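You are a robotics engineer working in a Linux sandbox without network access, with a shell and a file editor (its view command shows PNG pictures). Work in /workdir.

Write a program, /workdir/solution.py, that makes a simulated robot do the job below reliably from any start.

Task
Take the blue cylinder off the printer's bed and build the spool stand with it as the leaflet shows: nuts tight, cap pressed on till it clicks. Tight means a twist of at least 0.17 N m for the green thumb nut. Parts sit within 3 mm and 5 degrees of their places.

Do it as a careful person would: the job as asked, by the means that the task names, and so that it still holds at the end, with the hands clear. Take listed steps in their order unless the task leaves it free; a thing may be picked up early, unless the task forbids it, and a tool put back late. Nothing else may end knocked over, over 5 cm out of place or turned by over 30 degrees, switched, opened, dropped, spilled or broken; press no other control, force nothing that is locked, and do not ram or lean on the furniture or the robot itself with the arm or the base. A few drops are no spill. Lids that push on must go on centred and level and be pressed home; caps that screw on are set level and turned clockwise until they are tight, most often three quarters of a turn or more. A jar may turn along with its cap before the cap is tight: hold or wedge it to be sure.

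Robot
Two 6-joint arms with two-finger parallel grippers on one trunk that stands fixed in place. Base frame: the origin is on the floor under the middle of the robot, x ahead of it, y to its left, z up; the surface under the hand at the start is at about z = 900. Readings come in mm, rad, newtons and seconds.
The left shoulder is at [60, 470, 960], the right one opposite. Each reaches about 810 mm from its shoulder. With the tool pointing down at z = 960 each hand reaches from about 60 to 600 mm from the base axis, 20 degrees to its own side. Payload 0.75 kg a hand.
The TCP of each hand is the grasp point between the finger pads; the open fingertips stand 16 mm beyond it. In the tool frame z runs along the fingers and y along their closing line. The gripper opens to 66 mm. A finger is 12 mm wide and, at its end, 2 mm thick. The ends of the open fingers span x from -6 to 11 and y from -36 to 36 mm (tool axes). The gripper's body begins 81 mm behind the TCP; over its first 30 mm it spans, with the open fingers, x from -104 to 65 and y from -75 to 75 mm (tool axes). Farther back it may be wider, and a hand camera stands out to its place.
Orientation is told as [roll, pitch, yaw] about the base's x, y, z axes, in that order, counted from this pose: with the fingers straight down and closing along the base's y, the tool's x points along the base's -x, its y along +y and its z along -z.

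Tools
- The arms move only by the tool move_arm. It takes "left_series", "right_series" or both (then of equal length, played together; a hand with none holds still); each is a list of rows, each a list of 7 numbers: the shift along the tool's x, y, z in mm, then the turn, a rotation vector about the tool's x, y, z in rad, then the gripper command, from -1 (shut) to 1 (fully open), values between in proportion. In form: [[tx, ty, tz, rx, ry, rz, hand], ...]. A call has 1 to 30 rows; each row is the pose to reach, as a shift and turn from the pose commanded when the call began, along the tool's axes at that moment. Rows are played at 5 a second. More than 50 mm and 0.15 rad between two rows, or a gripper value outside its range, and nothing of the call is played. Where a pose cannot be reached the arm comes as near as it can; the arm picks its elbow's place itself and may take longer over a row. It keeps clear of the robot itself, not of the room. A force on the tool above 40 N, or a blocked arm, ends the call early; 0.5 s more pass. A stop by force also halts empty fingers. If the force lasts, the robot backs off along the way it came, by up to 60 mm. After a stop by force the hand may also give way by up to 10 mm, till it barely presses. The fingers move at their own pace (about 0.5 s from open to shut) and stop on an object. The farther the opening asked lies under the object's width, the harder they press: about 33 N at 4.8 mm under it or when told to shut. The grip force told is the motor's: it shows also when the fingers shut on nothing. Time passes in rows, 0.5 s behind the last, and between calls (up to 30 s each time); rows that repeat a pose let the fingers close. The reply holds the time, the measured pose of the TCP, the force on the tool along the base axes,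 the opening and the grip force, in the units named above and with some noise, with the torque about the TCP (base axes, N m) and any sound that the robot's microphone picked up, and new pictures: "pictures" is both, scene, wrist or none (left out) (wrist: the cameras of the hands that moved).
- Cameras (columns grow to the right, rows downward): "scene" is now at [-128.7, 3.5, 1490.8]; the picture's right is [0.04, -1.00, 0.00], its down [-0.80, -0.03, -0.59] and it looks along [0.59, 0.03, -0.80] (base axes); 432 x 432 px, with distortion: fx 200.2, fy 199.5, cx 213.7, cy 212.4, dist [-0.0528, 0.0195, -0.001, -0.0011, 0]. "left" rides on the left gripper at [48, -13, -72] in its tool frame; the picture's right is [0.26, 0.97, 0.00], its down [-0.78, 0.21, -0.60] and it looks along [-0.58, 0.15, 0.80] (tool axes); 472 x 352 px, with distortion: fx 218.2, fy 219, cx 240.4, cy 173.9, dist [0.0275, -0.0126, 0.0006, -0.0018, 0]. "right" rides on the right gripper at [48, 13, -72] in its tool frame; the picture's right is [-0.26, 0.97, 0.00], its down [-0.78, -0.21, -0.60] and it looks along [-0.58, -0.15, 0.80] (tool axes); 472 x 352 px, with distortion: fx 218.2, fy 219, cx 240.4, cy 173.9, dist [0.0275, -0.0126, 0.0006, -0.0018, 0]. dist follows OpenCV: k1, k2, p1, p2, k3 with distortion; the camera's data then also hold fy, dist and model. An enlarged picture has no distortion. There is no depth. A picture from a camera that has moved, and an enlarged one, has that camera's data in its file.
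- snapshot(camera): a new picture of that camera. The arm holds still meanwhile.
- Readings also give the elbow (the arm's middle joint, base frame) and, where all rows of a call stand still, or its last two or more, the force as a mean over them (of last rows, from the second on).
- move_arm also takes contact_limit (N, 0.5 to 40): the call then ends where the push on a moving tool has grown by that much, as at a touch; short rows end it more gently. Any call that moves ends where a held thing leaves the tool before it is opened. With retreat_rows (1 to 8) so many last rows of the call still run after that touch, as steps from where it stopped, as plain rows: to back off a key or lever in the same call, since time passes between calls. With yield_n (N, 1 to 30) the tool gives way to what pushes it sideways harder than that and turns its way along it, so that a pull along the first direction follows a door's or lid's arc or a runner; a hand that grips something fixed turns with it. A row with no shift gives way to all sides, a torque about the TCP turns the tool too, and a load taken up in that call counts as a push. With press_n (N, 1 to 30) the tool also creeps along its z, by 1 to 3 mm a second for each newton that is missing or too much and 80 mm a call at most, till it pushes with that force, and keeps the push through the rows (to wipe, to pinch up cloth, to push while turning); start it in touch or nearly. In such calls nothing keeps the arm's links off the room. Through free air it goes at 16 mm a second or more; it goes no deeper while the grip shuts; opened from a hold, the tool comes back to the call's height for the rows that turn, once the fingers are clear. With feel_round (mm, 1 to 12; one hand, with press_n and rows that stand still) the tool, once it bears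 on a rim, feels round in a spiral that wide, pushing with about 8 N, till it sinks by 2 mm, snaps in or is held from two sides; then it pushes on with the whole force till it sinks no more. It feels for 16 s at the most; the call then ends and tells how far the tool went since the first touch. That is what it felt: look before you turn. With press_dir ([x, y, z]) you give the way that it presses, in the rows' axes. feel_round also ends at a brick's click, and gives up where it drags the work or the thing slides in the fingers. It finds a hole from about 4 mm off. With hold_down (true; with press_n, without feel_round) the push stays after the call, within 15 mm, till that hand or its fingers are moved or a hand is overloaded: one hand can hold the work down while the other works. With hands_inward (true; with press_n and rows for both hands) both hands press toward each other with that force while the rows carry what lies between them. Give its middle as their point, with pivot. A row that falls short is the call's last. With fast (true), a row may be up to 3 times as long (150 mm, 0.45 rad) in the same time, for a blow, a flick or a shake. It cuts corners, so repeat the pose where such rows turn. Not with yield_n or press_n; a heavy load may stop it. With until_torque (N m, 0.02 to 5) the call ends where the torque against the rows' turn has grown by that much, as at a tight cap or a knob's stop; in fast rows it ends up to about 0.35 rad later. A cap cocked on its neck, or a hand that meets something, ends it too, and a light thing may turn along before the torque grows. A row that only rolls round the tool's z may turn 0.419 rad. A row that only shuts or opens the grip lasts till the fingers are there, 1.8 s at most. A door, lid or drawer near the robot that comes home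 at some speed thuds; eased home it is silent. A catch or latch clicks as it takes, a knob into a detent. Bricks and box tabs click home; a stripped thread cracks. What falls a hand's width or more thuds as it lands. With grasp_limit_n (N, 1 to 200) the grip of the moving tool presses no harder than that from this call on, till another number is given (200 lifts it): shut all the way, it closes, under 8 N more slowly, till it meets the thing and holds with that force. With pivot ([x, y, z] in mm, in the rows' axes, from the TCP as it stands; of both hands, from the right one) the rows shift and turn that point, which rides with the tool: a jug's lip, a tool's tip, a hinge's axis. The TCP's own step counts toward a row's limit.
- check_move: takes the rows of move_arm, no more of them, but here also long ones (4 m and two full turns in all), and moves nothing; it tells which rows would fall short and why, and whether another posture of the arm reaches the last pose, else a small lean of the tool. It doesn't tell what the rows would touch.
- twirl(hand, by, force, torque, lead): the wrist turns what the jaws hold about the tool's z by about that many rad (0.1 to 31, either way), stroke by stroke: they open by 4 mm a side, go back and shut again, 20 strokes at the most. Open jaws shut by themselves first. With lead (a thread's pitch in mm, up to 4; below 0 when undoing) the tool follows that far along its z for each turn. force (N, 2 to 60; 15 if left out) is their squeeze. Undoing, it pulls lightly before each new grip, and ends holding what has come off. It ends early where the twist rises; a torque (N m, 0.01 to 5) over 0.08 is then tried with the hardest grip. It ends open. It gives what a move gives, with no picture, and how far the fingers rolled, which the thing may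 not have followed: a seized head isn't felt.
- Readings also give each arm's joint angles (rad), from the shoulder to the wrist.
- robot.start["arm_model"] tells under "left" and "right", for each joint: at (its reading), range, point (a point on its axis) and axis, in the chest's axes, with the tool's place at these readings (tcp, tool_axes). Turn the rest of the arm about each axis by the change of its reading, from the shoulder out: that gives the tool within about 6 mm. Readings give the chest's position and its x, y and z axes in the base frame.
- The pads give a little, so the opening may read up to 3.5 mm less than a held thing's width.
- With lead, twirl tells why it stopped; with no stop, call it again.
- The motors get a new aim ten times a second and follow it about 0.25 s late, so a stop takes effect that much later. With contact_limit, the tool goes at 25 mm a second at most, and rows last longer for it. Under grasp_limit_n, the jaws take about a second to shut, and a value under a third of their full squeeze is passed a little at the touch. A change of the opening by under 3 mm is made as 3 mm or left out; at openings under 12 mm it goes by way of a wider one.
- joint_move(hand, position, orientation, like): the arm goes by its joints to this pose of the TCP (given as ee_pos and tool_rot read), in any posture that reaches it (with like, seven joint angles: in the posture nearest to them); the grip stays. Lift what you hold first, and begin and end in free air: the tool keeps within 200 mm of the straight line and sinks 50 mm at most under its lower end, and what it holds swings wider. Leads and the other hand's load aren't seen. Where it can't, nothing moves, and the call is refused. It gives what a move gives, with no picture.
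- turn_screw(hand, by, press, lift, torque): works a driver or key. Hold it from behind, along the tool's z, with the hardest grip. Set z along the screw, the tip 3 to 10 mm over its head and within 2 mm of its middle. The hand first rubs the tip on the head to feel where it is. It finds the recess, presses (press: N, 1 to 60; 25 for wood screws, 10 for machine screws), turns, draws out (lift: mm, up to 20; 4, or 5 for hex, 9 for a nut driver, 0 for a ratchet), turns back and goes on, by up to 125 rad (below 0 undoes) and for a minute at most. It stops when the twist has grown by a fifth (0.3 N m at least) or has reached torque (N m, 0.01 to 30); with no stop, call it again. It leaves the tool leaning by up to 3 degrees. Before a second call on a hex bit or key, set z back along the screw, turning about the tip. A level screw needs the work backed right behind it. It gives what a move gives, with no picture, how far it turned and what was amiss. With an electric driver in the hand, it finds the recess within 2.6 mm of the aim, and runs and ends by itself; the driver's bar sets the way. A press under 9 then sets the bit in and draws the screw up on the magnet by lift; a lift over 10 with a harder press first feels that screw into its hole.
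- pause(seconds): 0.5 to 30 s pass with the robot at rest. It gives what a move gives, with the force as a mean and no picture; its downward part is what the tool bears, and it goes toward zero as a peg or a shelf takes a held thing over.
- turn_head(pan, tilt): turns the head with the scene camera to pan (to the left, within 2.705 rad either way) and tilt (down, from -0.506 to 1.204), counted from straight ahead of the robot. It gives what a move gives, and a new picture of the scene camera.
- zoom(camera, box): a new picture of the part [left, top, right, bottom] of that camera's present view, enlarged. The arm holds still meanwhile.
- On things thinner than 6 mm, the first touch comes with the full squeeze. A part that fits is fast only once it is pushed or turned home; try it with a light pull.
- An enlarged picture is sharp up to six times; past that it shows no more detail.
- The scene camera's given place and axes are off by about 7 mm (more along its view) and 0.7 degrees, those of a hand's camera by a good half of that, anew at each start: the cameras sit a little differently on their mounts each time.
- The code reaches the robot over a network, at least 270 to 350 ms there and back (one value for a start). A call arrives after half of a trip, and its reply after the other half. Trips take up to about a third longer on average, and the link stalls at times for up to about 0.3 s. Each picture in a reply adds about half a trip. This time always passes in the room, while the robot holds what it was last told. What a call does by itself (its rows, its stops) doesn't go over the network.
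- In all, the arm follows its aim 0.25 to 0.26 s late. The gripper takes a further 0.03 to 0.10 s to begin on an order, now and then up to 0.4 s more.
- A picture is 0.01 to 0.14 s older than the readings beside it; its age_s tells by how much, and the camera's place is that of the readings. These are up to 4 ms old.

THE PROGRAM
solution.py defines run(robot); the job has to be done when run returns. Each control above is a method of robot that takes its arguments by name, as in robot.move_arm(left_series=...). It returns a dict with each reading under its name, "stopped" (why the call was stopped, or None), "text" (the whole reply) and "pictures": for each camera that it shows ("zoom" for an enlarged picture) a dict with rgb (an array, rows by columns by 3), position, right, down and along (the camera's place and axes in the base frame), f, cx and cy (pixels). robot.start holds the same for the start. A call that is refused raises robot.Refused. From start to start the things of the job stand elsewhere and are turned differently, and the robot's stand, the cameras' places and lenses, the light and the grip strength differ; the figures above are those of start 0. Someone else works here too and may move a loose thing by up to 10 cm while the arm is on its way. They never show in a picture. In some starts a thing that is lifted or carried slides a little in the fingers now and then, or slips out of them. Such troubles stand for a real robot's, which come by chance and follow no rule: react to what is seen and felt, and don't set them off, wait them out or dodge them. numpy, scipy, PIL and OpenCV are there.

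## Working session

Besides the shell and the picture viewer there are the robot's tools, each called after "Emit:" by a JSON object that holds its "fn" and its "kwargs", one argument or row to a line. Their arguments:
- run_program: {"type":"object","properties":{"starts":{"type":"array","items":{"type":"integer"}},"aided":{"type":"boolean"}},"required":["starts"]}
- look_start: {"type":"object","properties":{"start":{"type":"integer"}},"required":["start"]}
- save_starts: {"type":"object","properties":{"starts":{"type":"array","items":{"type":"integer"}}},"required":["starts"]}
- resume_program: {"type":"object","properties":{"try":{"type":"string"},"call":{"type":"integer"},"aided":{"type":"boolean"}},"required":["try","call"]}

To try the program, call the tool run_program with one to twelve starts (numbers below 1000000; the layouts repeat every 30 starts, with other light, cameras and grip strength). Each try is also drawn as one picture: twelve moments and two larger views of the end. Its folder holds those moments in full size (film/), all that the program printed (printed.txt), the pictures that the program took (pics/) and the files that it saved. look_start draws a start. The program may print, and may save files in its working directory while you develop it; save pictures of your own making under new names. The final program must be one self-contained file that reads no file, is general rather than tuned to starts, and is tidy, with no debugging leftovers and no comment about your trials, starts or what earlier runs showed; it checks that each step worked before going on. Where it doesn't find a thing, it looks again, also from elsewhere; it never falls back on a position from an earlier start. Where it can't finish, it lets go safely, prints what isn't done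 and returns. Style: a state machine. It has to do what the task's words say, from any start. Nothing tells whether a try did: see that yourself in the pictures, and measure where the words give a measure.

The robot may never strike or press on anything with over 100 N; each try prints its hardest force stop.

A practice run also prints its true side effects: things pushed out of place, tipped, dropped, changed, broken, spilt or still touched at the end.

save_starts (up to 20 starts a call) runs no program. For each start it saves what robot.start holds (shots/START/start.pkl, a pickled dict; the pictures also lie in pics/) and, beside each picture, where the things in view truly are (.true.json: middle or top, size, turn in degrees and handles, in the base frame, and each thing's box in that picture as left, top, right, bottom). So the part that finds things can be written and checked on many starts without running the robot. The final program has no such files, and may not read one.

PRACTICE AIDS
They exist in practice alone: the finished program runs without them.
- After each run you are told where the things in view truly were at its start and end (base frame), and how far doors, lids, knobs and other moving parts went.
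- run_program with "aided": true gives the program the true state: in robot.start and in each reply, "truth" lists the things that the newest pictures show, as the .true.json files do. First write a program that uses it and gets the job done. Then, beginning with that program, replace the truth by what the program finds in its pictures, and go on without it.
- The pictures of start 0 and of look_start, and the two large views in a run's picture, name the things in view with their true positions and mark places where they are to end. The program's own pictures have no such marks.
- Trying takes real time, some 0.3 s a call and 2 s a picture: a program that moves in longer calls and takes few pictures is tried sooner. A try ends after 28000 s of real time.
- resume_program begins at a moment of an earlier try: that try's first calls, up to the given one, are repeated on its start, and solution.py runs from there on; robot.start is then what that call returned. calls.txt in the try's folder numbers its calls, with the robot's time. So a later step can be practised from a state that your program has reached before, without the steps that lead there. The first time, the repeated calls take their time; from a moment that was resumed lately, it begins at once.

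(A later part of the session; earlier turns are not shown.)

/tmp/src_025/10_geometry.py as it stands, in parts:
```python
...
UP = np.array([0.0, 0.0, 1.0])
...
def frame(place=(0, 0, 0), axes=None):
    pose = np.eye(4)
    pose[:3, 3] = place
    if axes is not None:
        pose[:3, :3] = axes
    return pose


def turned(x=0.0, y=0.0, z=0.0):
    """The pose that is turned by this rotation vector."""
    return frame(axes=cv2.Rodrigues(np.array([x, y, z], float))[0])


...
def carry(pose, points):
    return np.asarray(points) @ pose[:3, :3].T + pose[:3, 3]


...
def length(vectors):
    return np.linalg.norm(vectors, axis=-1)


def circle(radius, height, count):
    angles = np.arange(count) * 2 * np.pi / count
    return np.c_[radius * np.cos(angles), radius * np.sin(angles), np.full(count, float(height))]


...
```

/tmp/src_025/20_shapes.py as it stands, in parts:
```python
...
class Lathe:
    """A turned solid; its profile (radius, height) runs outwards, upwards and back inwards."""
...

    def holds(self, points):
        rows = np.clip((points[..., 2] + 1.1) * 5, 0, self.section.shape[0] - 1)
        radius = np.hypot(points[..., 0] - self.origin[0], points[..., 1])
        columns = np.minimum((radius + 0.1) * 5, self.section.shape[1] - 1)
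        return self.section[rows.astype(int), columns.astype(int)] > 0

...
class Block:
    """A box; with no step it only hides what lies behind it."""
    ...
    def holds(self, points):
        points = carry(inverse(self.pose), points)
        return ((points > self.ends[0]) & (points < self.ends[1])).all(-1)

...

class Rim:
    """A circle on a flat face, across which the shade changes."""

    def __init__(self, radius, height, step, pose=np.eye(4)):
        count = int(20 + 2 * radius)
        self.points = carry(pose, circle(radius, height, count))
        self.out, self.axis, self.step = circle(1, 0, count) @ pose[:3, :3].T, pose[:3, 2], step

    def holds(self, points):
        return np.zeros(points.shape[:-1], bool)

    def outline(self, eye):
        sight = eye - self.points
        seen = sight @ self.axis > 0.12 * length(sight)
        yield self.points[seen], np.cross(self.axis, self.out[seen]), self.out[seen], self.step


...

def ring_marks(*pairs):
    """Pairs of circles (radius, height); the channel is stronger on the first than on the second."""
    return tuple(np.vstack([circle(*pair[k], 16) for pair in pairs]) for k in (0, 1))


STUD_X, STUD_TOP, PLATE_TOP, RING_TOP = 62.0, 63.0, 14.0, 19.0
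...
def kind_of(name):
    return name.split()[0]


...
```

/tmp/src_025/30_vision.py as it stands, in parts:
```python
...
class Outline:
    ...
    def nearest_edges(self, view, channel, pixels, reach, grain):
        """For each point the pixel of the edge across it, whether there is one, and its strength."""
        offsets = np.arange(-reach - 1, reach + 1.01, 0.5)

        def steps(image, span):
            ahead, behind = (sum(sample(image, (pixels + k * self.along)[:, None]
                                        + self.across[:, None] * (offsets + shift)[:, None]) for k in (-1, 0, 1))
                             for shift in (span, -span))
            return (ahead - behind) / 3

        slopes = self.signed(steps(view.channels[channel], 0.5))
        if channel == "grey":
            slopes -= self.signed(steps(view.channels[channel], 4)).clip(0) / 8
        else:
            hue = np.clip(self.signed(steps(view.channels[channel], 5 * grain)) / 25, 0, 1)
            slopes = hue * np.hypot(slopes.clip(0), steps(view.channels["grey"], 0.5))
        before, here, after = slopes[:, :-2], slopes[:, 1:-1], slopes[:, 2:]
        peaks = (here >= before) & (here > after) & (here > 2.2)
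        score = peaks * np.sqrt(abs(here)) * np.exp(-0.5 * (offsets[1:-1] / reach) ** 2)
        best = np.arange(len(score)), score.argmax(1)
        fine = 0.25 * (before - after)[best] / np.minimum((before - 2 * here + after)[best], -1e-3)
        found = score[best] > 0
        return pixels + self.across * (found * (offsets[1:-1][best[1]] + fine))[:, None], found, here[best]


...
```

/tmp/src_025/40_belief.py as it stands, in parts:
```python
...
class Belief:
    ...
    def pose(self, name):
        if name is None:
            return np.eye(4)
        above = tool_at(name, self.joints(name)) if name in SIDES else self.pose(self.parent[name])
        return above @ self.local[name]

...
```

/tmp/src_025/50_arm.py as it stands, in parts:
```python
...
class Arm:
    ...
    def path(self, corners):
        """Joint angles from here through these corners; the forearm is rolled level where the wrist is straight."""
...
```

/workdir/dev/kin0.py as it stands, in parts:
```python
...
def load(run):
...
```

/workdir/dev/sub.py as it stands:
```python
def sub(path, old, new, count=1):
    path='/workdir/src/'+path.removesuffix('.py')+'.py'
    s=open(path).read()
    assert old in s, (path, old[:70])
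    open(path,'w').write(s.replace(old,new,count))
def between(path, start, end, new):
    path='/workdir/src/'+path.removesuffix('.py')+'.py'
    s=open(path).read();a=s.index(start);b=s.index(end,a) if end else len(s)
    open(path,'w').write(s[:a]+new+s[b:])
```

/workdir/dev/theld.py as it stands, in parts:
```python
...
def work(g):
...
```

View /tmp/m.png

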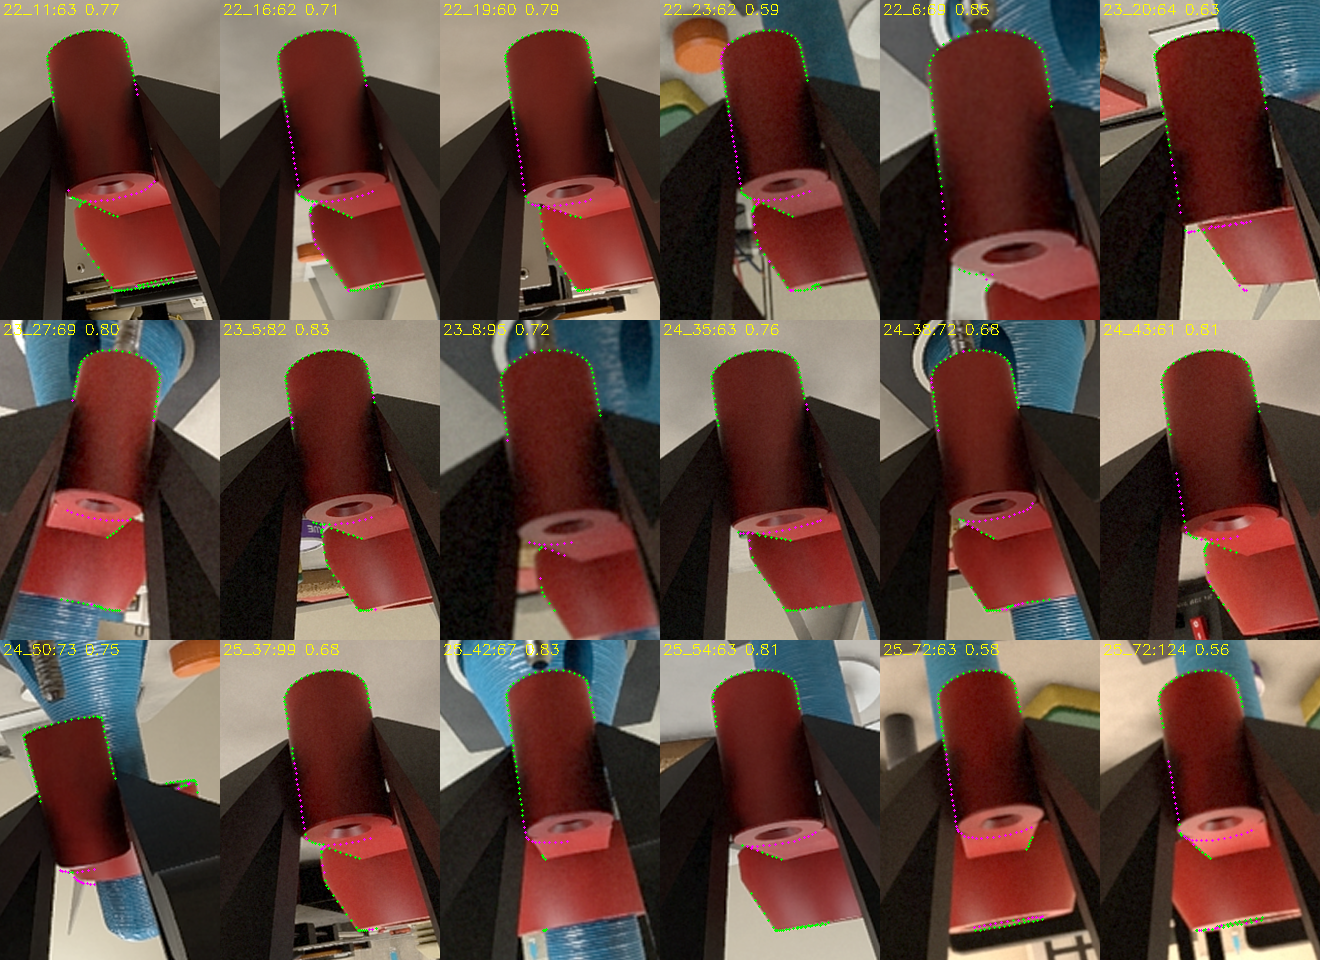

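```bash
cd /workdir && sed -n 152,212p src/20_shapes.py; grep -n "def circle" -A5 src/10_geometry.py; grep -n "Rim(" src/*.py | grep -v 20_shapes
```

```text
SHAPES = {
    "base": Shape(
        "grey", [Block((-89.7, -54.5, 2.3), (89.7, 54.5, 12.9), 1), Rim(33, 18.6, 1), Rim(36.7, 18.6, -1)]
        + [Lathe([(0, 36), (2.85, 36), (2.85, 61.6), (1.5, 63), (0, 63)], x, 0, (1,)) for x in (-STUD_X, STUD_X)],
        [Block((-90, -55, 0), (90, 55, PLATE_TOP)), Drum(37, 0, 19)]
        + [Drum(3, 0, STUD_TOP, x) for x in (-STUD_X, STUD_X)],
        ring_marks(((34.8, 18.6), (26, 18.6)), ((34.8, 18.6), (43, 18.6))),
        (PLATE_EDGE * (1.14, 1.22, 1), PLATE_EDGE * (0.92, 0.86, 1))),
    "cylinder": Shape(
        "blue", [Lathe([(0, 0), (30.5, 0), (31, 0.5), (31, 10.5), (15.1, 47.3), (15, 130), (10, 136), (0, 136)])],
        [Drum(31, 0, 22), Drum(24, 22, 42), Drum(15, 42, CYLINDER_HEIGHT)],
        (np.vstack([SHAFT_SPINE, circle(25, 3, 16)[4:13], (0, 0, 128)]),
         np.vstack([SHAFT_SPINE + 22 * ACROSS, circle(39, 0, 16)[4:13], (0, 0, 150)])), tilts=(0, 1.7)),
    "clamp": Shape(
        "red", [Lathe([(29, 22.7), (31.1, 22.7), (31.1, 33.6), (23.2, 50), (16, 50), (16, 48)]),
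                Block((29, -8.9, 24.3), (55, 8.9, 31.8)), Block((-55, -8.9, 24.3), (-29, 8.9, 31.8))]
        + [Lathe([(0, 0), (9.2, 0), (9.2, 31.5), (8.5, 32.2), (0, 32.2)], x) for x in (-STUD_X, STUD_X)],
        [Drum(31, 23, 40), Drum(26, 40, 50)] + [Drum(9.5, 0, POST_HEIGHT, x) for x in (-62, 62)]
        + [Drum(10, 25, POST_HEIGHT, x) for x in (-49, -37, 37, 49)],
        ring_marks(((19.5, 50), (54, 35)), ((26, 42), (54, 35))),
        (CLAMP_SPINE, CLAMP_SPINE + 28 * ACROSS), tilts=(0, 0.81)),
    "nut": Shape(
        "green", [Lathe([(0, 0), (7.8, 0), (7.8, 4.6), (11.5, 4.6), (12.3, 5.4), (12.3, 13.1), (10.4, 15), (0, 15)]),
                  Rim(3.3, 15, 1), Rim(4.5, 0, 1, UNDERSIDE), Rim(3.3, -1.2, 1, UNDERSIDE)],
        [Drum(12.5, 0, 15)], ring_marks(((8, 15), (24, 8))), tilts=(0, 0.88, ON_SIDE, np.pi)),
    "bearing": Shape(
        "grey", [Lathe([(16.5, 0), (27.3, 0), (27.3, 12), (16.5, 12)], step=0, skip=range(4)),
                 Rim(16.7, 12, 0), Rim(19.5, 12, -1), Rim(24.3, 12, 1), Rim(27.2, 12, 0)],
        [Drum(27.5, 0, 12)], ring_marks(((18, 12), (21.9, 12)), ((25.9, 12), (21.9, 12)))),
    "platter": Shape(
        "grey", [Lathe([(16.2, 0), (50, 0), (50, 4), (25, 4), (25, 52), (16.2, 52)], step=0, skip=range(6)),
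                 Rim(16.2, 52, 1), Rim(24.7, 52, -1), Rim(50, 4, -1)],
        [Drum(50, 0, 4), Drum(25, 4, 52)],
        ring_marks(((20.5, 52), (13, 52)), ((22, 52), (8, 52)), ((45, 4), (56, 2)))),
    "cap": Shape(
        "red", [Lathe([(0, 0), (21.1, 0), (21.1, 17.8), (18, 21.1), (0, 21.1)]), Rim(15.5, 0, 1, UNDERSIDE)],
        [Drum(21, 0, 21)], ring_marks(((15, 21), (36, 10)), ((6, 21), (36, 10))), tilts=(0, ON_SIDE, np.pi)),
    "leaflet": Shape(
        "grey", [Block((-34.3, -56, 0), (34.3, 56, 0.1), 1, PANEL), Rim(31.1, 0.2, -1, PANEL),
                 Block((0, -78, -4), (299, 342, -1), None, SHEET)],
        [Block((-3, -79, -6), (302, 343, 2), pose=SHEET), Block((0, -79, 0), (193, 343, 4))],
        (carry(PANEL, circle(23, 0, 16)[[1, 3, 5, 7, 9, 11, 13, 15] * 2]),
         carry(PANEL, [(x, y, 0) for x in (-27, -18, 18, 27) for y in (-48, -38, 38, 48)]))),
    "printer": Shape(
        "grey", [Block((0, -130.7, 375.7), (0.1, 130.7, 396.4))],
        [Block((-6, 125, 0), (130, 180, 430)), Block((-22, -400, 0), (150, -187, 430)),
         Block((-6, -190, 345), (130, 130, 430)), Block((10, -190, 272), (130, 80, 350)),
         Block((-45, -122, 0), (160, 62, 92)), Block((-73, -92, 0), (0, 33, 68)), Block((-6, -190, 0), (130, 130, 60))],
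        (np.vstack([LABEL, LABEL, LABEL[[0, 5] * 3]]),
         np.vstack([LABEL + 16 * UP, LABEL - 16 * UP, LABEL[[0, 5] * 3] * (1, 1.1, 1)]))),
}


def kind_of(name):
    return name.split()[0]


def shape_of(name):
    return SHAPES[kind_of(name)]


92:def circle(radius, height, count):
93-    angles = np.arange(count) * 2 * np.pi / count
94-    return np.c_[radius * np.cos(angles), radius * np.sin(angles), np.full(count, float(height))]
95-
96-
97-# ---------------------------------------------------------------- the arm's build
```

```bash
cd /workdir && python3 - <<'EOF'
import sys,re;sys.path.insert(0,'dev')
from sub import *
f='src/20_shapes.py'
between(f,'class Rim:','    def holds(self, points):\n        return np.zeros(points.shape[:-1], bool)','''class Seam:
    """A line on a flat face, across which the shade changes."""

    def __init__(self, points, out, step, pose):
        self.points, self.axis, self.step = carry(pose, points), pose[:3, 2], step
        self.out = np.broadcast_to(out, self.points.shape) @ pose[:3, :3].T

''')
s=open(f).read()
s=s.replace('Rim(','rim(')
s=s.replace('''def ring_marks(''','''def rim(radius, height, step, pose=np.eye(4), arc=np.pi):
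    """A round seam, which runs so far to either side of the x axis."""
    out = circle(1, 0, int(20 + 2 * radius))
    out = out[out[:, 0] >= np.cos(arc)]
    return Seam(radius * out + height * UP, out, step, pose)


def clamp_end(sign):
    """One arm of the clamp with its post, and the creases round their tops."""
    end = turned(z=np.arccos(sign))
    return [Block((29, -8.9, 24.3), (55, 8.9, 31.8), pose=end), rim(31.1, 31.8, 0, end, 0.27),
            Lathe([(0, 0), (9.2, 0), (9.2, 31.5), (8.5, 32.2), (0, 32.2)], sign * STUD_X, skip=(2, 3)),
            rim(8.9, 31.9, 0, end @ frame((STUD_X, 0, 0)), 1.6),
            *(Seam([(x, 8.9 * y, 31.8) for x in range(32, 54, 3)], (0, y, 0), 0, end) for y in (-1, 1))]


def ring_marks(''',1)
s=s.replace('''(16, 50), (16, 48)]),
                Block((29, -8.9, 24.3), (55, 8.9, 31.8)), Block((-55, -8.9, 24.3), (-29, 8.9, 31.8))]
        + [Lathe([(0, 0), (9.2, 0), (9.2, 31.5), (8.5, 32.2), (0, 32.2)], x) for x in (-STUD_X, STUD_X)],
''','''(16, 50), (16, 48)]),
                *clamp_end(-1), *clamp_end(1)],
''')
open(f,'w').write(s)
sub('src/30_vision.py','''/ 25, 0, 1)
            slopes = hue *''','''/ 25, self.steps[:, None] == 0, 1)
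            slopes = hue *''')
EOF
cat dev/sub.py; sed -n 72,92p src/20_shapes.py; cd dev; python3 theld.py clamp | tail -24 | cut -c1-150;python3 heldpics.py clamp 0
```

```text
def sub(path, old, new, count=1):
    path='/workdir/src/'+path.removesuffix('.py')+'.py'
    s=open(path).read()
    assert old in s, (path, old[:70])
    open(path,'w').write(s.replace(old,new,count))
def between(path, start, end, new):
    path='/workdir/src/'+path.removesuffix('.py')+'.py'
    s=open(path).read();a=s.index(start);b=s.index(end,a) if end else len(s)
    open(path,'w').write(s[:a]+new+s[b:])


class Rim:
    """A circle on a flat face, across which the shade changes."""

    def __init__(self, radius, height, step, pose=np.eye(4)):
        count = int(20 + 2 * radius)
        self.points = carry(pose, circle(radius, height, count))
        self.out, self.axis, self.step = circle(1, 0, count) @ pose[:3, :3].T, pose[:3, 2], step

    def holds(self, points):
        return np.zeros(points.shape[:-1], bool)

    def outline(self, eye):
        sight = eye - self.points
        seen = sight @ self.axis > 0.12 * length(sight)
        yield self.points[seen], np.cross(self.axis, self.out[seen]), self.out[seen], self.step


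class Drum:
    """A plain cylinder to keep clear of."""
24_43 61 take True [-5.2  0.4 -0.1  0.5  0.1] [-5.4 -0.4 -0.5 -0.9  1.8] r+0.81
24_50 63 take False [ -9.9  -0.9  17.    7.8 -13.8] [ -9.9  -0.9  17.    7.8 -13.8] r-0.54 r-0.51 r-0.38 r-0.42 r-0.26
25_57 62 take False [-1.5  0.1 -0.6  0.7 -0.5] [-1.5  0.1 -0.6  0.7 -0.5] l-0.52 l-0.53 l-0.42 l-0.46 l-0.46
25_72 63 fit False [-0.5  0.1 -1.7 -1.1 -0.5] [-0.5  0.1 -1.7 -1.1 -0.5] r-0.58 s-0.00 r-0.60 s-0.00 r-0.32
25_72 66 fit True [-0.1 -1.  -1.3 -1.  -0.8] [ -3.8 -11.2   0.1 -10.4   0.2] r-0.59 s-0.00 r+0.60 s-0.00
25_72 69 fit True [ -2.8 -11.9   0.4 -10.9  -1.9] [ -2.6 -11.4   0.4 -10.3  -1.8] r+0.63 s-0.06 r-0.53 s+0.90
25_72 72 fit True [ -2.1 -10.8   1.4 -10.   -0.6] [ -1.1 -10.2   0.  -10.    0.1] r+0.61 s-0.00 r-0.51 s+0.87
25_72 83 fit True [ -1.  -16.2   7.1 -15.1  -4.9] [ -2.  -14.3  -2.  -12.5   4.4] r-0.47 s-0.00 r+0.71 s-0.34
25_72 86 fit True [ -1.7 -14.3  -1.8 -12.8  -3.7] [ -1.9 -14.8  -1.5 -13.4  -3.4] r+0.74 s-0.15 r-0.55 s+0.98
25_72 89 fit True [ -2.1 -14.8  -2.4 -12.9  -4.8] [ -2.4 -14.7  -2.4 -13.   -4.8] r+0.65 s-0.97 r-0.52 s+0.95
25_72 100 set_aside True [ -2.6 -14.9  -1.8 -14.2  -4.9] [ 0.1  0.9 -2.5 -1.9 -3. ] s-0.16 s-0.13 s+1.00 s+1.00
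25_72 104 set_aside True [ 11.5 -10.7  -0.6 -14.4  -4.7] [ 11.4 -10.6  -1.3 -14.2  -4.4] r+0.64
25_72 124 fit True [-1.1  1.7 -0.4 -0.2 -0.8] [-1.4 -0.8 -2.5 -2.9  1.5] r-0.56 s-0.00 r+0.72 s-0.00
25_72 127 fit True [-1.1 -1.  -3.1 -2.2 -2.9] [-0.9 -1.  -3.2 -2.2 -2.8] r+0.67 s-0.00 r+0.66 s-0.00
25_72 130 fit False [-1.  -0.8 -2.6 -2.  -3.8] [-1.  -0.8 -2.6 -2.  -3.8] r-0.55 s-0.00 r-0.48 s-0.00 r-0.49
25_72 138 fit False [-1.1 -0.  -1.9 -1.2 -2.7] [-1.1 -0.  -1.9 -1.2 -2.7] r-0.59 s-0.00 s-0.00 s-0.00 r-0.50
25_72 164 fit True [-1.3  2.3 -1.1  2.  -0.9] [-1.1  2.6 -0.8  2.6 -0.1] r+0.69 s-0.00 r-0.49 s-0.00
25_72 168 fit True [-1.2  3.5 -0.1  1.7  0.2] [-1.4  3.7 -0.1  1.8  0.3] r+0.68 s-0.00 r-0.48 s-0.00
25_72 196 take True [-4.8  8.2  2.4  5.6 -1.4] [-2.8  8.   1.8  6.1  0.2] l+0.75
25_72 199 fit True [-2.1  8.1  2.5  6.7 -0.8] [-1.9  8.1  2.5  7.  -0.7] l+0.63 s-0.00 l+0.69 s-0.00
25_72 203 fit True [-2.2  7.9  3.8  6.9 -1. ] [-2.4  8.2  4.   6.9 -0.6] l+0.71 s-0.00 l+0.75 s-0.00
n 185 fail 5 first view rejected 13 q pct [0.51, 0.63, 0.75, 0.83]
prior med/90 [[0.74, 0.63, 0.6, 0.29, 0.67], [2.19, 1.78, 2.41, 4.11, 1.91]] 
post [[0.52, 0.41, 0.76, 0.34, 0.36], [1.24, 1.17, 1.7, 1.99, 0.83]]Traceback (most recent call last):
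  File "<stdin>", line 4, in <module>
  File "/workdir/dev/sub.py", line 8, in between
    s=open(path).read();a=s.index(start);b=s.index(end,a) if end else len(s)
      ~~~~^^^^^^
FileNotFoundError: [Errno 2] No such file or directory: '/workdir/src/src/20_shapes.py'
```

View /tmp/m.png

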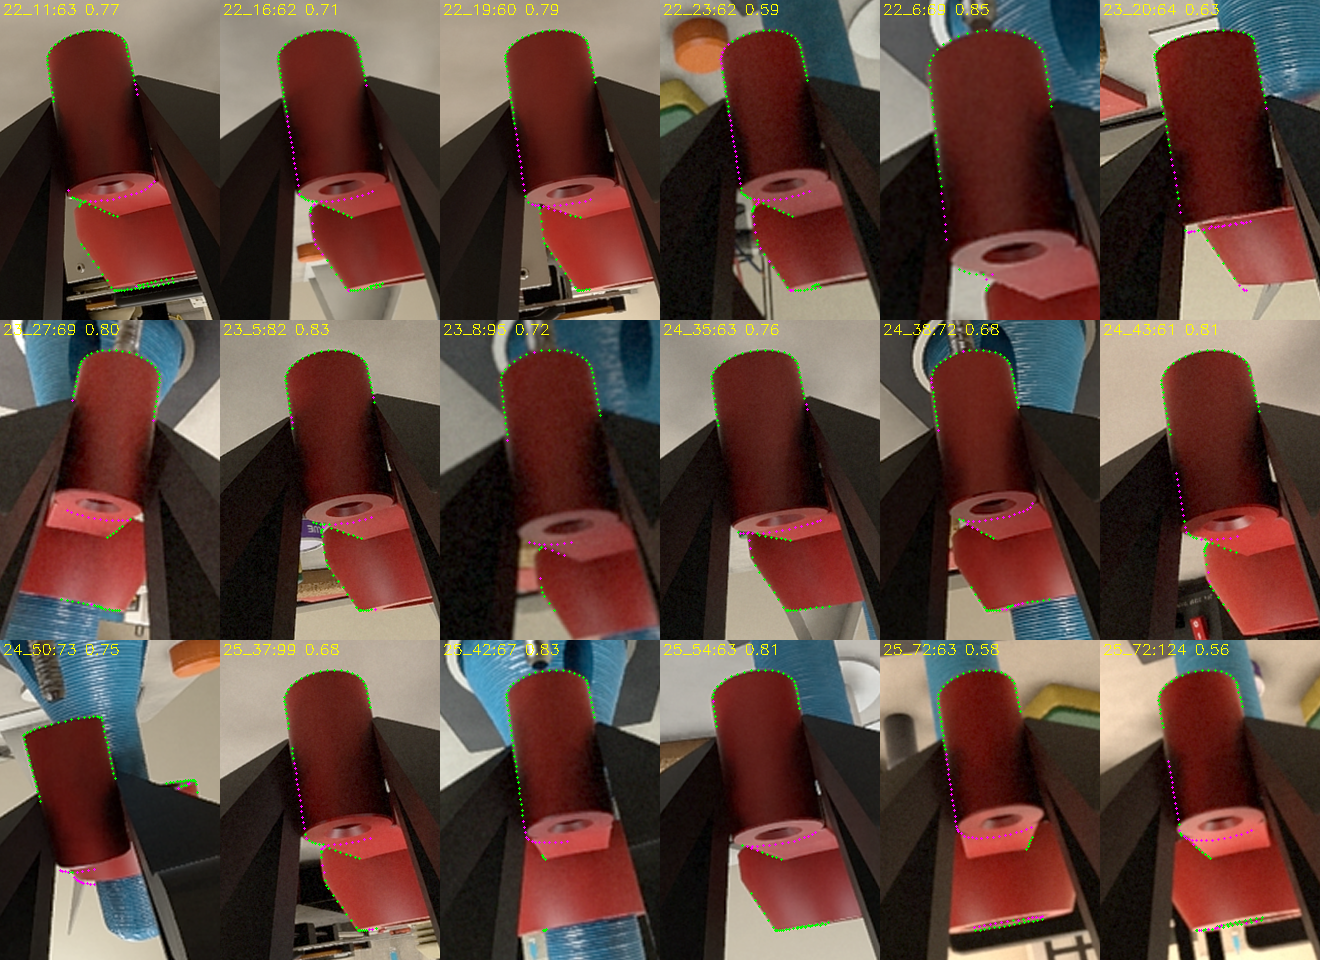

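```bash
cd /workdir && sed -i "s#path='/workdir/src/'+path.removesuffix#path='/workdir/src/'+path.removeprefix('src/').removesuffix#" dev/sub.py && python3 - <<'EOF'
import sys,re;sys.path.insert(0,'dev')
from sub import *
f='src/20_shapes.py'
between(f,'class Rim:','    def holds(self, points):\n        return np.zeros(points.shape[:-1], bool)','''class Seam:
    """A line on a flat face, across which the shade changes."""

    def __init__(self, points, out, step, pose):
        self.points, self.axis, self.step = carry(pose, points), pose[:3, 2], step
        self.out = np.broadcast_to(out, self.points.shape) @ pose[:3, :3].T

''')
s=open(f).read()
s=s.replace('Rim(','rim(')
s=s.replace('''def ring_marks(''','''def rim(radius, height, step, pose=np.eye(4), arc=np.pi):
    """A round seam, which runs so far to either side of the x axis."""
    out = circle(1, 0, int(20 + 2 * radius))
    out = out[out[:, 0] >= np.cos(arc)]
    return Seam(radius * out + height * UP, out, step, pose)


def clamp_end(sign):
    """One arm of the clamp with its post, and the creases round their tops."""
    end = turned(z=np.arccos(sign))
    return [Block((29, -8.9, 24.3), (55, 8.9, 31.8), pose=end), rim(31.1, 31.8, 0, end, 0.27),
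            Lathe([(0, 0), (9.2, 0), (9.2, 31.5), (8.5, 32.2), (0, 32.2)], sign * STUD_X, skip=(2, 3)),
            rim(8.9, 31.9, 0, end @ frame((STUD_X, 0, 0)), 1.6),
            *(Seam([(x, 8.9 * y, 31.8) for x in range(32, 54, 3)], (0, y, 0), 0, end) for y in (-1, 1))]


def ring_marks(''',1)
s=s.replace('''(16, 50), (16, 48)]),
                Block((29, -8.9, 24.3), (55, 8.9, 31.8)), Block((-55, -8.9, 24.3), (-29, 8.9, 31.8))]
        + [Lathe([(0, 0), (9.2, 0), (9.2, 31.5), (8.5, 32.2), (0, 32.2)], x) for x in (-STUD_X, STUD_X)],
''','''(16, 50), (16, 48)]),
                *clamp_end(-1), *clamp_end(1)],
''')
open(f,'w').write(s)
sub('src/30_vision.py','''/ 25, 0, 1)
            slopes = hue *''','''/ 25, self.steps[:, None] == 0, 1)
            slopes = hue *''')
EOF
cd dev; python3 theld.py clamp | grep -v "take True" | tail -24 | cut -c1-130;python3 heldpics.py clamp 0
```

```text
24_50 63 take False [ -9.9  -0.9  17.    7.8 -13.8] [ -9.9  -0.9  17.    7.8 -13.8] r-0.56 r-0.58 r-0.26 r-0.51 r-0.27
25_72 100 set_aside True [ -2.6 -14.9  -1.8 -14.2  -4.9] [  1.6   2.   -3.3 -18.3  -4.4] s-0.16 s-0.13 s+0.97 s+0.95
25_72 104 set_aside True [ 11.5 -10.7  -0.6 -14.4  -4.7] [ 10.9  -9.9  -1.3 -13.4  -4.5] r+0.77
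25_72 127 fit True [-1.1 -1.  -3.1 -2.2 -2.9] [-0.9 -0.9 -3.2 -2.1 -2.8] r+0.75 s-0.00 r+0.82 s-0.00
25_72 130 fit True [-1.  -0.8 -2.6 -2.  -3.8] [-1.5 -0.8 -2.6 -2.1 -3.8] r+0.70 s-0.00 r+0.87 s-0.00
25_72 164 fit True [-1.3  2.3 -1.1  2.  -0.9] [-1.3  2.7 -0.9  2.6 -0.3] r+0.72 s-0.00 r+0.92 s-0.00
25_72 199 fit True [-2.1  8.1  2.5  6.7 -0.8] [-1.2  8.7  3.   7.2  0.6] l+0.73 s-0.00 l+0.74 s-0.00
25_72 203 fit True [-2.2  7.9  3.8  6.9 -1. ] [-2.7  8.1  3.8  6.9 -0.5] l+0.77 s-0.00 l+0.78 s-0.00
n 185 fail 1 first view rejected 6 q pct [0.55, 0.73, 0.87, 0.96]
prior med/90 [[0.74, 0.63, 0.6, 0.29, 0.67], [2.19, 1.78, 2.41, 4.11, 1.91]] 
post [[0.4, 0.36, 0.77, 0.37, 0.31], [1.05, 0.97, 1.54, 1.15, 0.71]]
```

```bash
cd /workdir/dev; python3 heldpics.py clamp 0 25_72:63 25_72:69 25_72:124 25_72:127 25_72:130 25_72:164 25_72:199 25_72:104 24_50:63 23_20:64 22_23:62 25_57:62
```

```text
(no output)
```

View /tmp/m.png

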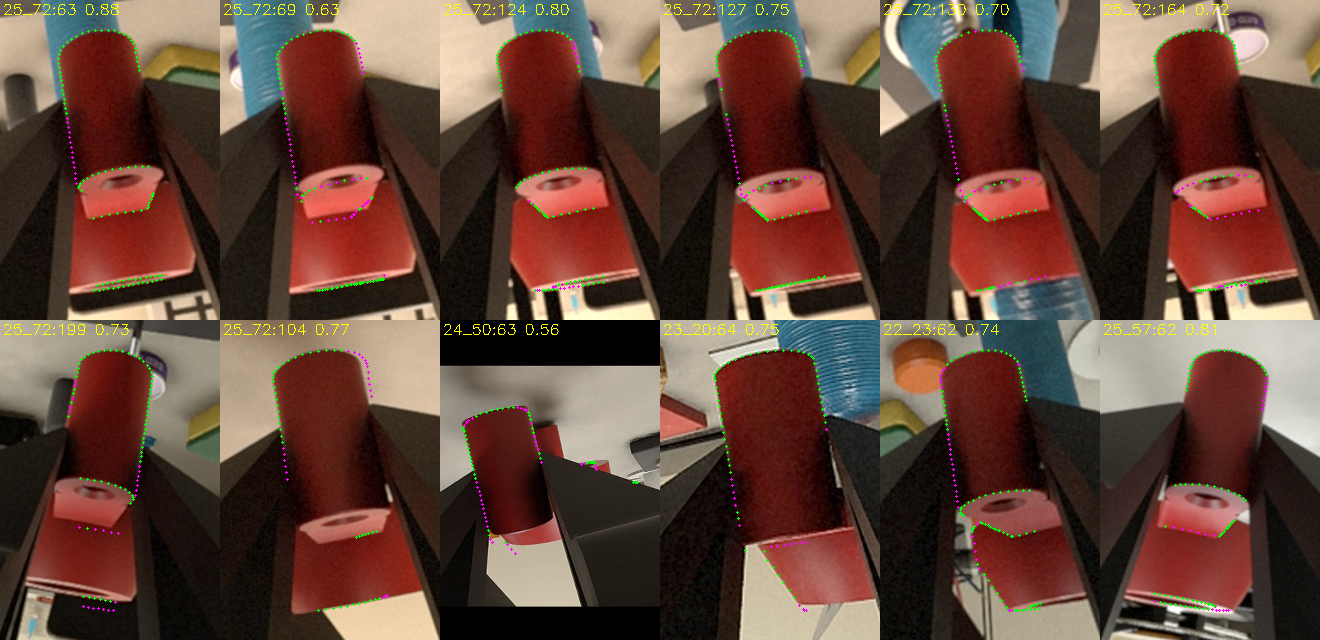

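```bash
cd /workdir/dev; for k in cylinder nut bearing platter cap; do echo == $k; python3 theld.py $k | grep -v "take True" | tail -14 | cut -c1-140; python3 - <<'EOF'
import pickle,numpy as np
np.set_printoptions(precision=1,suppress=True)
for r in pickle.load(open('/tmp/theld.pkl','rb')):
    d=r[5]-r[4]
    if r[2]=='fit' and (np.linalg.norm(d[:3])>2.5 or abs(d[4])>3): print('  slide',*r[:2],r[4],r[5],*r[6][:5])
EOF
done
```

```text
== cylinder
22_15 42 fit True [-0.5 -2.8  5.3  0.  -5.8] [ 0.2 -2.   4.3  0.  -3.8] r+0.65 s-0.86 r+0.66 s-0.55
22_15 47 fit True [-1.  -0.5  3.8  0.  -3.9] [-2.3  0.6  2.3  0.   0.1] r-0.56 s+0.89 r+0.79 s-0.40
n 157 fail 0 first view rejected 4 q pct [0.58, 0.68, 0.8, 0.91]
prior med/90 [[0.92, 0.5, 1.01, 0.0, 0.61], [1.95, 1.43, 2.83, 0.0, 0.94]] 
post [[0.54, 0.27, 0.6, 0.0, 0.37], [1.44, 0.73, 1.49, 0.0, 0.8]]
  slide 22_15 47 [-1.  -0.5  3.8  0.  -3.9] [-2.3  0.6  2.3  0.   0.1] r-0.56 s+0.89 r+0.79 s-0.40
  slide 22_15 50 [-2.2  0.4  1.3  0.  -0.9] [ 0.2  0.9 -0.   0.  -0.6] r+0.87 s+0.84
  slide 22_17 42 [-1.4 -1.9 -0.7  0.   0.3] [-0.2  0.2  0.2  0.   0.2] r+0.80 s+0.82
  slide 22_19 42 [-1.8 -0.4 -3.4  0.   0.1] [ 0.5 -0.  -1.2  0.   0.8] r+0.79 s+0.80
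  slide 22_4 42 [-0.5 -1.5 -1.9  0.   0.2] [ 0.9 -0.5  0.1  0.   0.3] r+0.80 s+0.80
  slide 23_1 42 [-1.1 -0.1 -2.9  0.  -0.9] [ 1.1  0.4 -0.8  0.  -0.5] r+0.68 s+0.76
  slide 23_20 42 [-1.3 -0.6 -0.7  0.  -1.5] [ 0.6  0.6  0.6  0.  -0.9] r+0.64 s+0.76
  slide 23_27 42 [-2.  -1.  -2.1  0.  -0.8] [ 0.3 -0.3 -0.8  0.  -0.3] r+0.86 s+0.85
  slide 23_28 42 [-2.6 -2.4 -0.3  0.   0.3] [ 0.1 -1.4  1.3  0.   0.4] r+0.65 s+0.81
  slide 23_29 43 [-1.6 -0.9 -1.9  0.  -0.9] [ 0.6 -0.7 -0.3  0.  -0.2] r+0.75 s+0.77
  slide 23_3 63 [-0.6  0.1 -2.9  0.   0.3] [ 1.7 -0.2 -0.9  0.   0.3] r+0.93 s+0.85
  slide 23_5 42 [-0.8  1.  -4.   0.   0.3] [ 1.2 -0.2 -1.2  0.   0.7] r+0.88 s+0.84
  slide 23_8 64 [-0.8 -5.1 -0.4  0.  -3.9] [ 0.6 -0.4  0.3  0.  -0.3] r+0.62 s-0.91 r+0.87 s+0.93
  slide 24_31 42 [-1.8 -0.1 -4.1  0.  -1.9] [ 1.2  0.  -1.9  0.  -1.2] r+0.66 s+0.68
  slide 24_35 42 [-1.7  0.7 -5.5  0.  -0.7] [-0.2 -0.5 -0.5  0.   0.1] r+0.71 s-0.84 r+0.73 s+0.83
  slide 24_40 42 [-1.3 -1.3 -1.5  0.  -0.8] [ 1.  -0.7  0.2  0.  -0.4] r+0.89 s+0.75
  slide 25_17 42 [-1.6 -5.6  1.6  0.  -3.3] [0.4 0.3 0.8 0.  0.1] r+0.86 s+0.92
  slide 25_37 42 [ 4.3  2.1 -2.1  0.  -3.6] [ 2.1  0.5 -1.8  0.  -0.3] r+0.77 s+0.71
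  slide 25_37 75 [-2.   1.4 -1.5  0.  -0.9] [ 0.3 -0.9 -0.2  0.  -0.1] l+0.79 s+0.76
  slide 25_41 42 [-3.2 -3.4  5.9  0.  -2.8] [-1.5 -0.6  0.5  0.  -0.9] r+0.76 s+0.75
  slide 25_51 44 [-2.  -0.8 -3.   0.  -0.8] [ 0.5 -0.8 -0.7  0.  -0.5] r+0.87 s+0.84
== nut
24_35 96 fit True [ 0.3 -1.2 -0.3  0.  -3. ] [ 0.3 -1.2 -0.3  0.  -2.8] l+0.84 s-0.00 l+0.80 s-0.00
24_37 93 fit True [-0.9  0.6 -0.5  0.  -2.6] [-0.6  0.8 -0.7  0.  -2.6] r+0.86 s+0.84
24_37 97 fit True [-0.7  0.4 -0.8  0.  -2.9] [-0.6  0.3 -0.8  0.  -2.8] r+0.82 s-0.53 r+0.88 s-0.50
24_43 95 fit True [-1.   0.  -0.3  0.  -2.9] [-1.  -0.1 -0.3  0.  -2.6] r+0.96 s-0.00 r+0.94 s-0.00
24_50 105 fit True [ 1.2  0.3 -0.   0.  -2.9] [ 1.1  0.3 -0.   0.  -3. ] l+1.00 s-0.00 l+0.97 s-0.00
25_17 96 fit True [ 0.3 -0.7 -0.   0.  -2.7] [ 0.6 -0.7 -0.8  0.  -3. ] l+0.76 s+0.85
25_37 135 fit True [-0.2  0.5 -0.2  0.  -2.9] [-0.5  0.3 -0.4  0.  -2.6] r+0.75 s+0.67
25_42 219 fit True [ 0.4 -2.9 -1.3  0.  -1.6] [ 0.5 -3.2 -1.4  0.  -1.5] l+0.90 s-0.00 l+0.90 s-0.00
25_50 102 fit True [ 1.   0.1  0.2  0.  -2.9] [ 1.   0.   0.1  0.  -2.8] l+1.00 s-0.00 l+1.00 s-0.00
25_55 93 fit True [ 0.8  0.3 -0.1  0.  -2.8] [ 0.7  0.2 -0.   0.  -2.8] r+0.88 s-0.00 r+0.89 s-0.00
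25_57 224 fit True [-0.2 -1.  -0.4  0.  -3.5] [-0.5 -0.9 -0.6  0.  -3.2] l-0.52 s+0.94 l-0.51 s+0.88
n 316 fail 0 first view rejected 4 q pct [0.65, 0.72, 0.82, 0.89]
prior med/90 [[0.66, 0.48, 0.69, 0.0, 1.81], [1.49, 1.23, 1.41, 0.0, 2.8]] 
post [[0.67, 0.55, 0.74, 0.0, 1.66], [1.58, 1.29, 1.55, 0.0, 2.78]]
  slide 23_3 238 [ 12.1 -10.7  -3.9   0.  -21.8] [ 15.7  -9.5  -3.4   0.  -14.6] r-0.60 s-0.00 r+0.71 s-0.14
== bearing
23_25 199 fit True [  -0.    -0.2   -0.9    0.  -179.9] [  -0.1   -0.2   -1.1    0.  -179.8] r+0.93 s+0.91
n 102 fail 0 first view rejected 0 q pct [0.79, 0.85, 0.93, 0.97]
prior med/90 [[0.35, 0.43, 0.89, 0.0, 0.32], [1.12, 1.22, 1.31, 0.0, 0.53]] 
post [[0.53, 0.5, 1.05, 0.0, 0.29], [1.28, 1.35, 1.35, 0.0, 0.5]]
== platter
n 109 fail 0 first view rejected 0 q pct [0.72, 0.75, 0.8, 0.89]
prior med/90 [[0.62, 0.42, 0.72, 0.0, 0.42], [1.17, 1.24, 1.2, 0.0, 0.71]] 
post [[0.46, 0.43, 0.6, 0.0, 0.36], [1.09, 0.8, 1.0, 0.0, 0.57]]
  slide 22_18 325 [ 1.  -1.4  1.8  0.  -0.5] [-0.8  0.   0.5  0.  -0.5] l+0.96 s+0.76
== cap
23_29 368 set_aside True [   2.1   -1.3   -0.8    0.  -179.8] [   2.3   -0.4   -0.4    0.  -179.5] s+1.00 s+1.00
23_29 371 set_aside True [   2.1    2.    -0.9    0.  -179.6] [   2.9    2.    -1.2    0.  -179.4] l+0.68
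23_29 391 fit True [   1.4    0.2   -0.3    0.  -177.1] [   1.4    0.2   -0.1    0.  -176.6] l+0.69 s-0.00 l+0.74 s-0.00
23_29 403 fit True [   1.3   -0.5   -0.2    0.  -178.5] [   1.5   -0.6   -0.5    0.  -177.9] l+0.64 s-0.00 l+0.63 s-0.00
23_29 412 set_aside False [   2.2   -2.3   -1.     0.  -178.9] [   2.2   -2.3   -1.     0.  -178.9] s-0.00 s-0.00 s-0.00 s-0.00 s-0.00
23_29 415 set_aside True [   1.9   -0.    -0.5    0.  -178.6] [   2.3   -0.3   -0.8    0.  -177.7] l+0.70
23_29 435 fit True [   1.3    0.5    0.     0.  -178.5] [   1.8    0.7   -0.3    0.  -178.6] r+0.78 s-0.00 r+0.75 s-0.00
23_29 445 fit True [   0.6    2.5   -0.6    0.  -177.8] [   1.1    0.2   -0.2    0.  -176.8] r+0.66 s+0.96
23_29 456 set_aside True [   0.3   -0.1    0.3    0.  -176.9] [   1.1   -0.9    1.3    0.  -176.8] s+0.93 s+0.96
23_29 459 set_aside True [   1.6    2.1   -0.7    0.  -170.8] [   0.9    1.3    0.2    0.  -166.8] r+0.85
23_7 389 fit True [ 3.3 -1.  -1.8  0.  -2.6] [ 3.2 -1.1 -1.9  0.  -2.4] r+0.82 s-0.00 r+0.99 s-0.00
n 124 fail 3 first view rejected 5 q pct [0.28, 0.66, 0.98, 1.0]
prior med/90 [[0.93, 0.55, 0.98, 0.0, 0.63], [2.96, 2.2, 1.8, 0.0, 178.73]] 
post [[0.81, 0.51, 1.01, 0.0, 0.6], [2.22, 1.12, 1.66, 0.0, 178.63]]
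  slide 23_1 390 [   3.     4.2   -1.2    0.  -177. ] [   2.6    1.3   -1.     0.  -176.3] r+0.67 s+0.81
  slide 25_54 340 [ 0.9 -1.4  3.1  0.  -0.6] [ 0.9 -1.  -1.6  0.  -0.2] l-0.97 s+1.00 l+0.99 s+1.00
```

```bash
cd /workdir/dev; cat > tpert.py <<'EOF'
"""python3 tpert.py : see_load with slid priors, all kinds; prints share of bad outcomes"""
import sys;kinds=sys.argv[1] if len(sys.argv)>1 else 'cylinder,clamp,nut,bearing,platter,cap';sys.argv=['x',kinds]
import theld
from theld import *
def job(a):
    theld.PERT=a[1];return work(a[0])
if __name__=='__main__':
  for kind in kinds.split(','):
    rng=np.random.default_rng(1)
    gs=[g for g in G if kind_of(g['part'])==kind and g['state']=='fit' and not g['run'].startswith('023') and not(g['run']=='025_start72' and g['n']>64)]
    gs=gs[::max(1,len(gs)//30)];out=[]
    for size in (0,1,2.2):
        jobs=[(g,(size*2*rng.normal(),0,size*2*rng.normal(),0,size*.06*rng.normal(),0)) for g in gs]
        with mp.Pool(2) as p: R=p.map(job,jobs)
        E=np.array([r[5] for r in R if r[3]]);d=length(E[:,:2])
        out.append(f"size{size}: fail {sum(not r[3] for r in R)}/{len(R)} xy med {np.nanmedian(d):.2f} >2.5:{(d>2.5).sum()} z>3:{(abs(E[:,2])>3).sum()} ang>3.5:{(abs(E[:,3:]).max(1)>3.5).sum()}")
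    print(kind,*out,sep=' | ',flush=True)
EOF
time python3 tpert.py; grep -v "see . base" ../runs/025_start37/trace.txt | awk '$1>=36 && $1<=61' | cut -c1-120
```

```text
cylinder | size0: fail 0/40 xy med 0.87 >2.5:0 z>3:1 ang>3.5:1 | size1: fail 0/40 xy med 0.98 >2.5:3 z>3:3 ang>3.5:0 | size2.2: fail 0/40 xy med 0.91 >2.5:6 z>3:6 ang>3.5:2
clamp | size0: fail 0/42 xy med 0.65 >2.5:0 z>3:0 ang>3.5:0 | size1: fail 0/42 xy med 0.78 >2.5:4 z>3:2 ang>3.5:2 | size2.2: fail 0/42 xy med 0.61 >2.5:3 z>3:2 ang>3.5:5
nut | size0: fail 0/35 xy med 0.90 >2.5:0 z>3:0 ang>3.5:0 | size1: fail 0/35 xy med 1.18 >2.5:3 z>3:0 ang>3.5:1 | size2.2: fail 0/35 xy med 1.08 >2.5:3 z>3:1 ang>3.5:3
bearing | size0: fail 0/34 xy med 0.94 >2.5:0 z>3:0 ang>3.5:0 | size1: fail 0/34 xy med 1.19 >2.5:2 z>3:0 ang>3.5:1 | size2.2: fail 0/34 xy med 1.22 >2.5:4 z>3:2 ang>3.5:3
platter | size0: fail 0/34 xy med 0.75 >2.5:0 z>3:0 ang>3.5:0 | size1: fail 0/34 xy med 0.80 >2.5:1 z>3:0 ang>3.5:0 | size2.2: fail 0/34 xy med 0.83 >2.5:2 z>3:1 ang>3.5:0
cap | size0: fail 0/34 xy med 0.97 >2.5:0 z>3:0 ang>3.5:0 | size1: fail 0/34 xy med 1.03 >2.5:2 z>3:0 ang>3.5:3 | size2.2: fail 0/34 xy med 1.03 >2.5:2 z>3:2 ang>3.5:2
  36   83.2   go r [ 824.1 -324.5 1084.9] miss[ 0.5  0.  -0.8] dq[ -2   4  -5 -29  -1  26] F[-20  -5  -2] Tz0.02 o49.9
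  37   84.7   grip r 0 -> 28.8 31.4
  38   86.5   go r [ 825.1 -324.4 1094.6] miss[0.5 0.7 4. ] dq[  1   5 -21  -8  14   6] F[-4 -1 -6] Tz0.0 o28.8
  39   90.3   go r [ 659.5 -356.3 1098.5] miss[ 0.5 -0.2 -3.2] dq[-1  4  1 -2  1  2] F[12  4 -2] Tz-0.06 o28.8
  40   90.3   see r cylinder ok q0.81 s0.49 c33 e[ 0.6 -4.  -0.2] tilt1/0
  40   90.3 STATE bring cylinder in the ring  real128
  41   94.8   go r [ 467.1   15.5 1075.5] miss[-1.6 -2.7 -0.5] dq[  1 -10  15   6   1  -5] F[-4 -4 -2] Tz0.01 o26.7
  41   94.8 STATE fit cylinder in the ring  real133
  43   94.8   see r cylinder ok q0.77 s0.35 c27 e[ 5.9 -2.8 -1.7] tilt3/4
  43   94.8   see s cylinder ok q0.71 s0.58 c41 e[ 6.3 -2.  -1.3] tilt4/4
  44   97.8   go r [ 469.9   18.6 1061.6] miss[-0.1 -1.7 -2.5] dq[-2 -1  8 -3 -4  3] F[-6 -8  0] Tz-0.12 o26.7
  45   99.0   go r [ 469.9   18.6 1061.6] miss[-0.2 -0.6 -1.2] dq[ 1  0  3  7 -1 -6] F[-6 -9  0] Tz-0.01 o26.7
  47   99.0   see r cylinder ok q0.68 s0.36 c30 e[ 5.5 -1.4 -0.6] tilt0/0
  47   99.0   see s cylinder ok q0.85 s0.55 c40 e[ 5.4 -2.1 -0.7] tilt0/0
  48  102.5   go r [ 470.    19.6 1016. ] miss[-0.6 -0.4 -1. ] dq[ 0 -3  4  1  6 -3] F[1 2 3] Tz0.0 o26.7
  50  102.5   see r cylinder ok q0.75 s0.36 c26 e[ 5.1 -1.8 -0. ] tilt1/1
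  50  102.5   see s cylinder ok q0.80 s0.55 c43 e[ 4.8 -1.9 -0.3] tilt0/1
  51  105.1   go r [ 470.6   19.7 1014.2] miss[ 0.7 -0.   1.2] dq[-3  0 -2 -9  1  5] F[-7 -8  1] Tz-0.07 o26.7
  52  107.0   go r [ 470.6   19.7 1002.2] miss[ 0.8 -0.9  7.2] dq[-2 -8 -1 -4 -8  5] F[0 1 7] Tz0.04 o26.7
  53  110.3   go r [ 470.6   19.7 1002.2] miss[1.1 0.2 7.1] dq[-1 -6 -7  2 -4  4] F[ 8  9 -3] Tz0.04 o26.7
  54  113.5   go r [ 470.6   19.7 1002.2] miss[-0.  -0.2  7.6] dq[ 0 -8 -2 -3 -9  9] F[ 8  8 -2] Tz0.03 o26.7
  55  116.9   go r [ 470.6   19.7 1002.2] miss[1.3 0.3 7. ] dq[-3 -5 -7 -7 -2  8] F[ 8  9 -4] Tz0.03 o26.4
  56  118.0   go r [ 470.6   19.7 1009.2] miss[0.8 0.4 0.1] dq[ 0  3 -4  4 -2 -2] F[ 7  9 -5] Tz-0.03 o26.4
  56  118.0   lowered 19.0 of 14.0
  57  119.5   grip r 39.4 -> 39.4 0.1
  58  121.3   go r [ 432.9  -12.3 1005.8] miss[ 0.  -0.5  2.2] dq[-2 -6  2 -5  4 -2] F[ 6  9 -4] Tz0.06 o39.4
  58  121.3 STATE check cylinder in the ring  real179
  60  121.3   see s cylinder NO q0.68 s0.79 c40 e[ 5.2 -1.  -4. ] tilt0/9
  60  121.3   see r cylinder ok q0.69 s0.54 c36 e[ 6.3 -0.9 -4.9] tilt1/9
  60  121.3   see s cylinder ok q0.97 s0.77 c41 e[ 6.3 -0.9 -4.9] tilt1/9
  60  121.3   see r cylinder ok q0.87 s0.58 c37 e[ 6.3 -0.9 -4.9] tilt1/9
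  60  121.3 SETBACK the part has not gone down to its place
  60  121.3 STATE recover cylinder in the ring  real183
  61  124.2   grip r 49.4 -> 49.6 0.0
real	1m48.987s
user	3m23.942s
sys	0m3.099s
```

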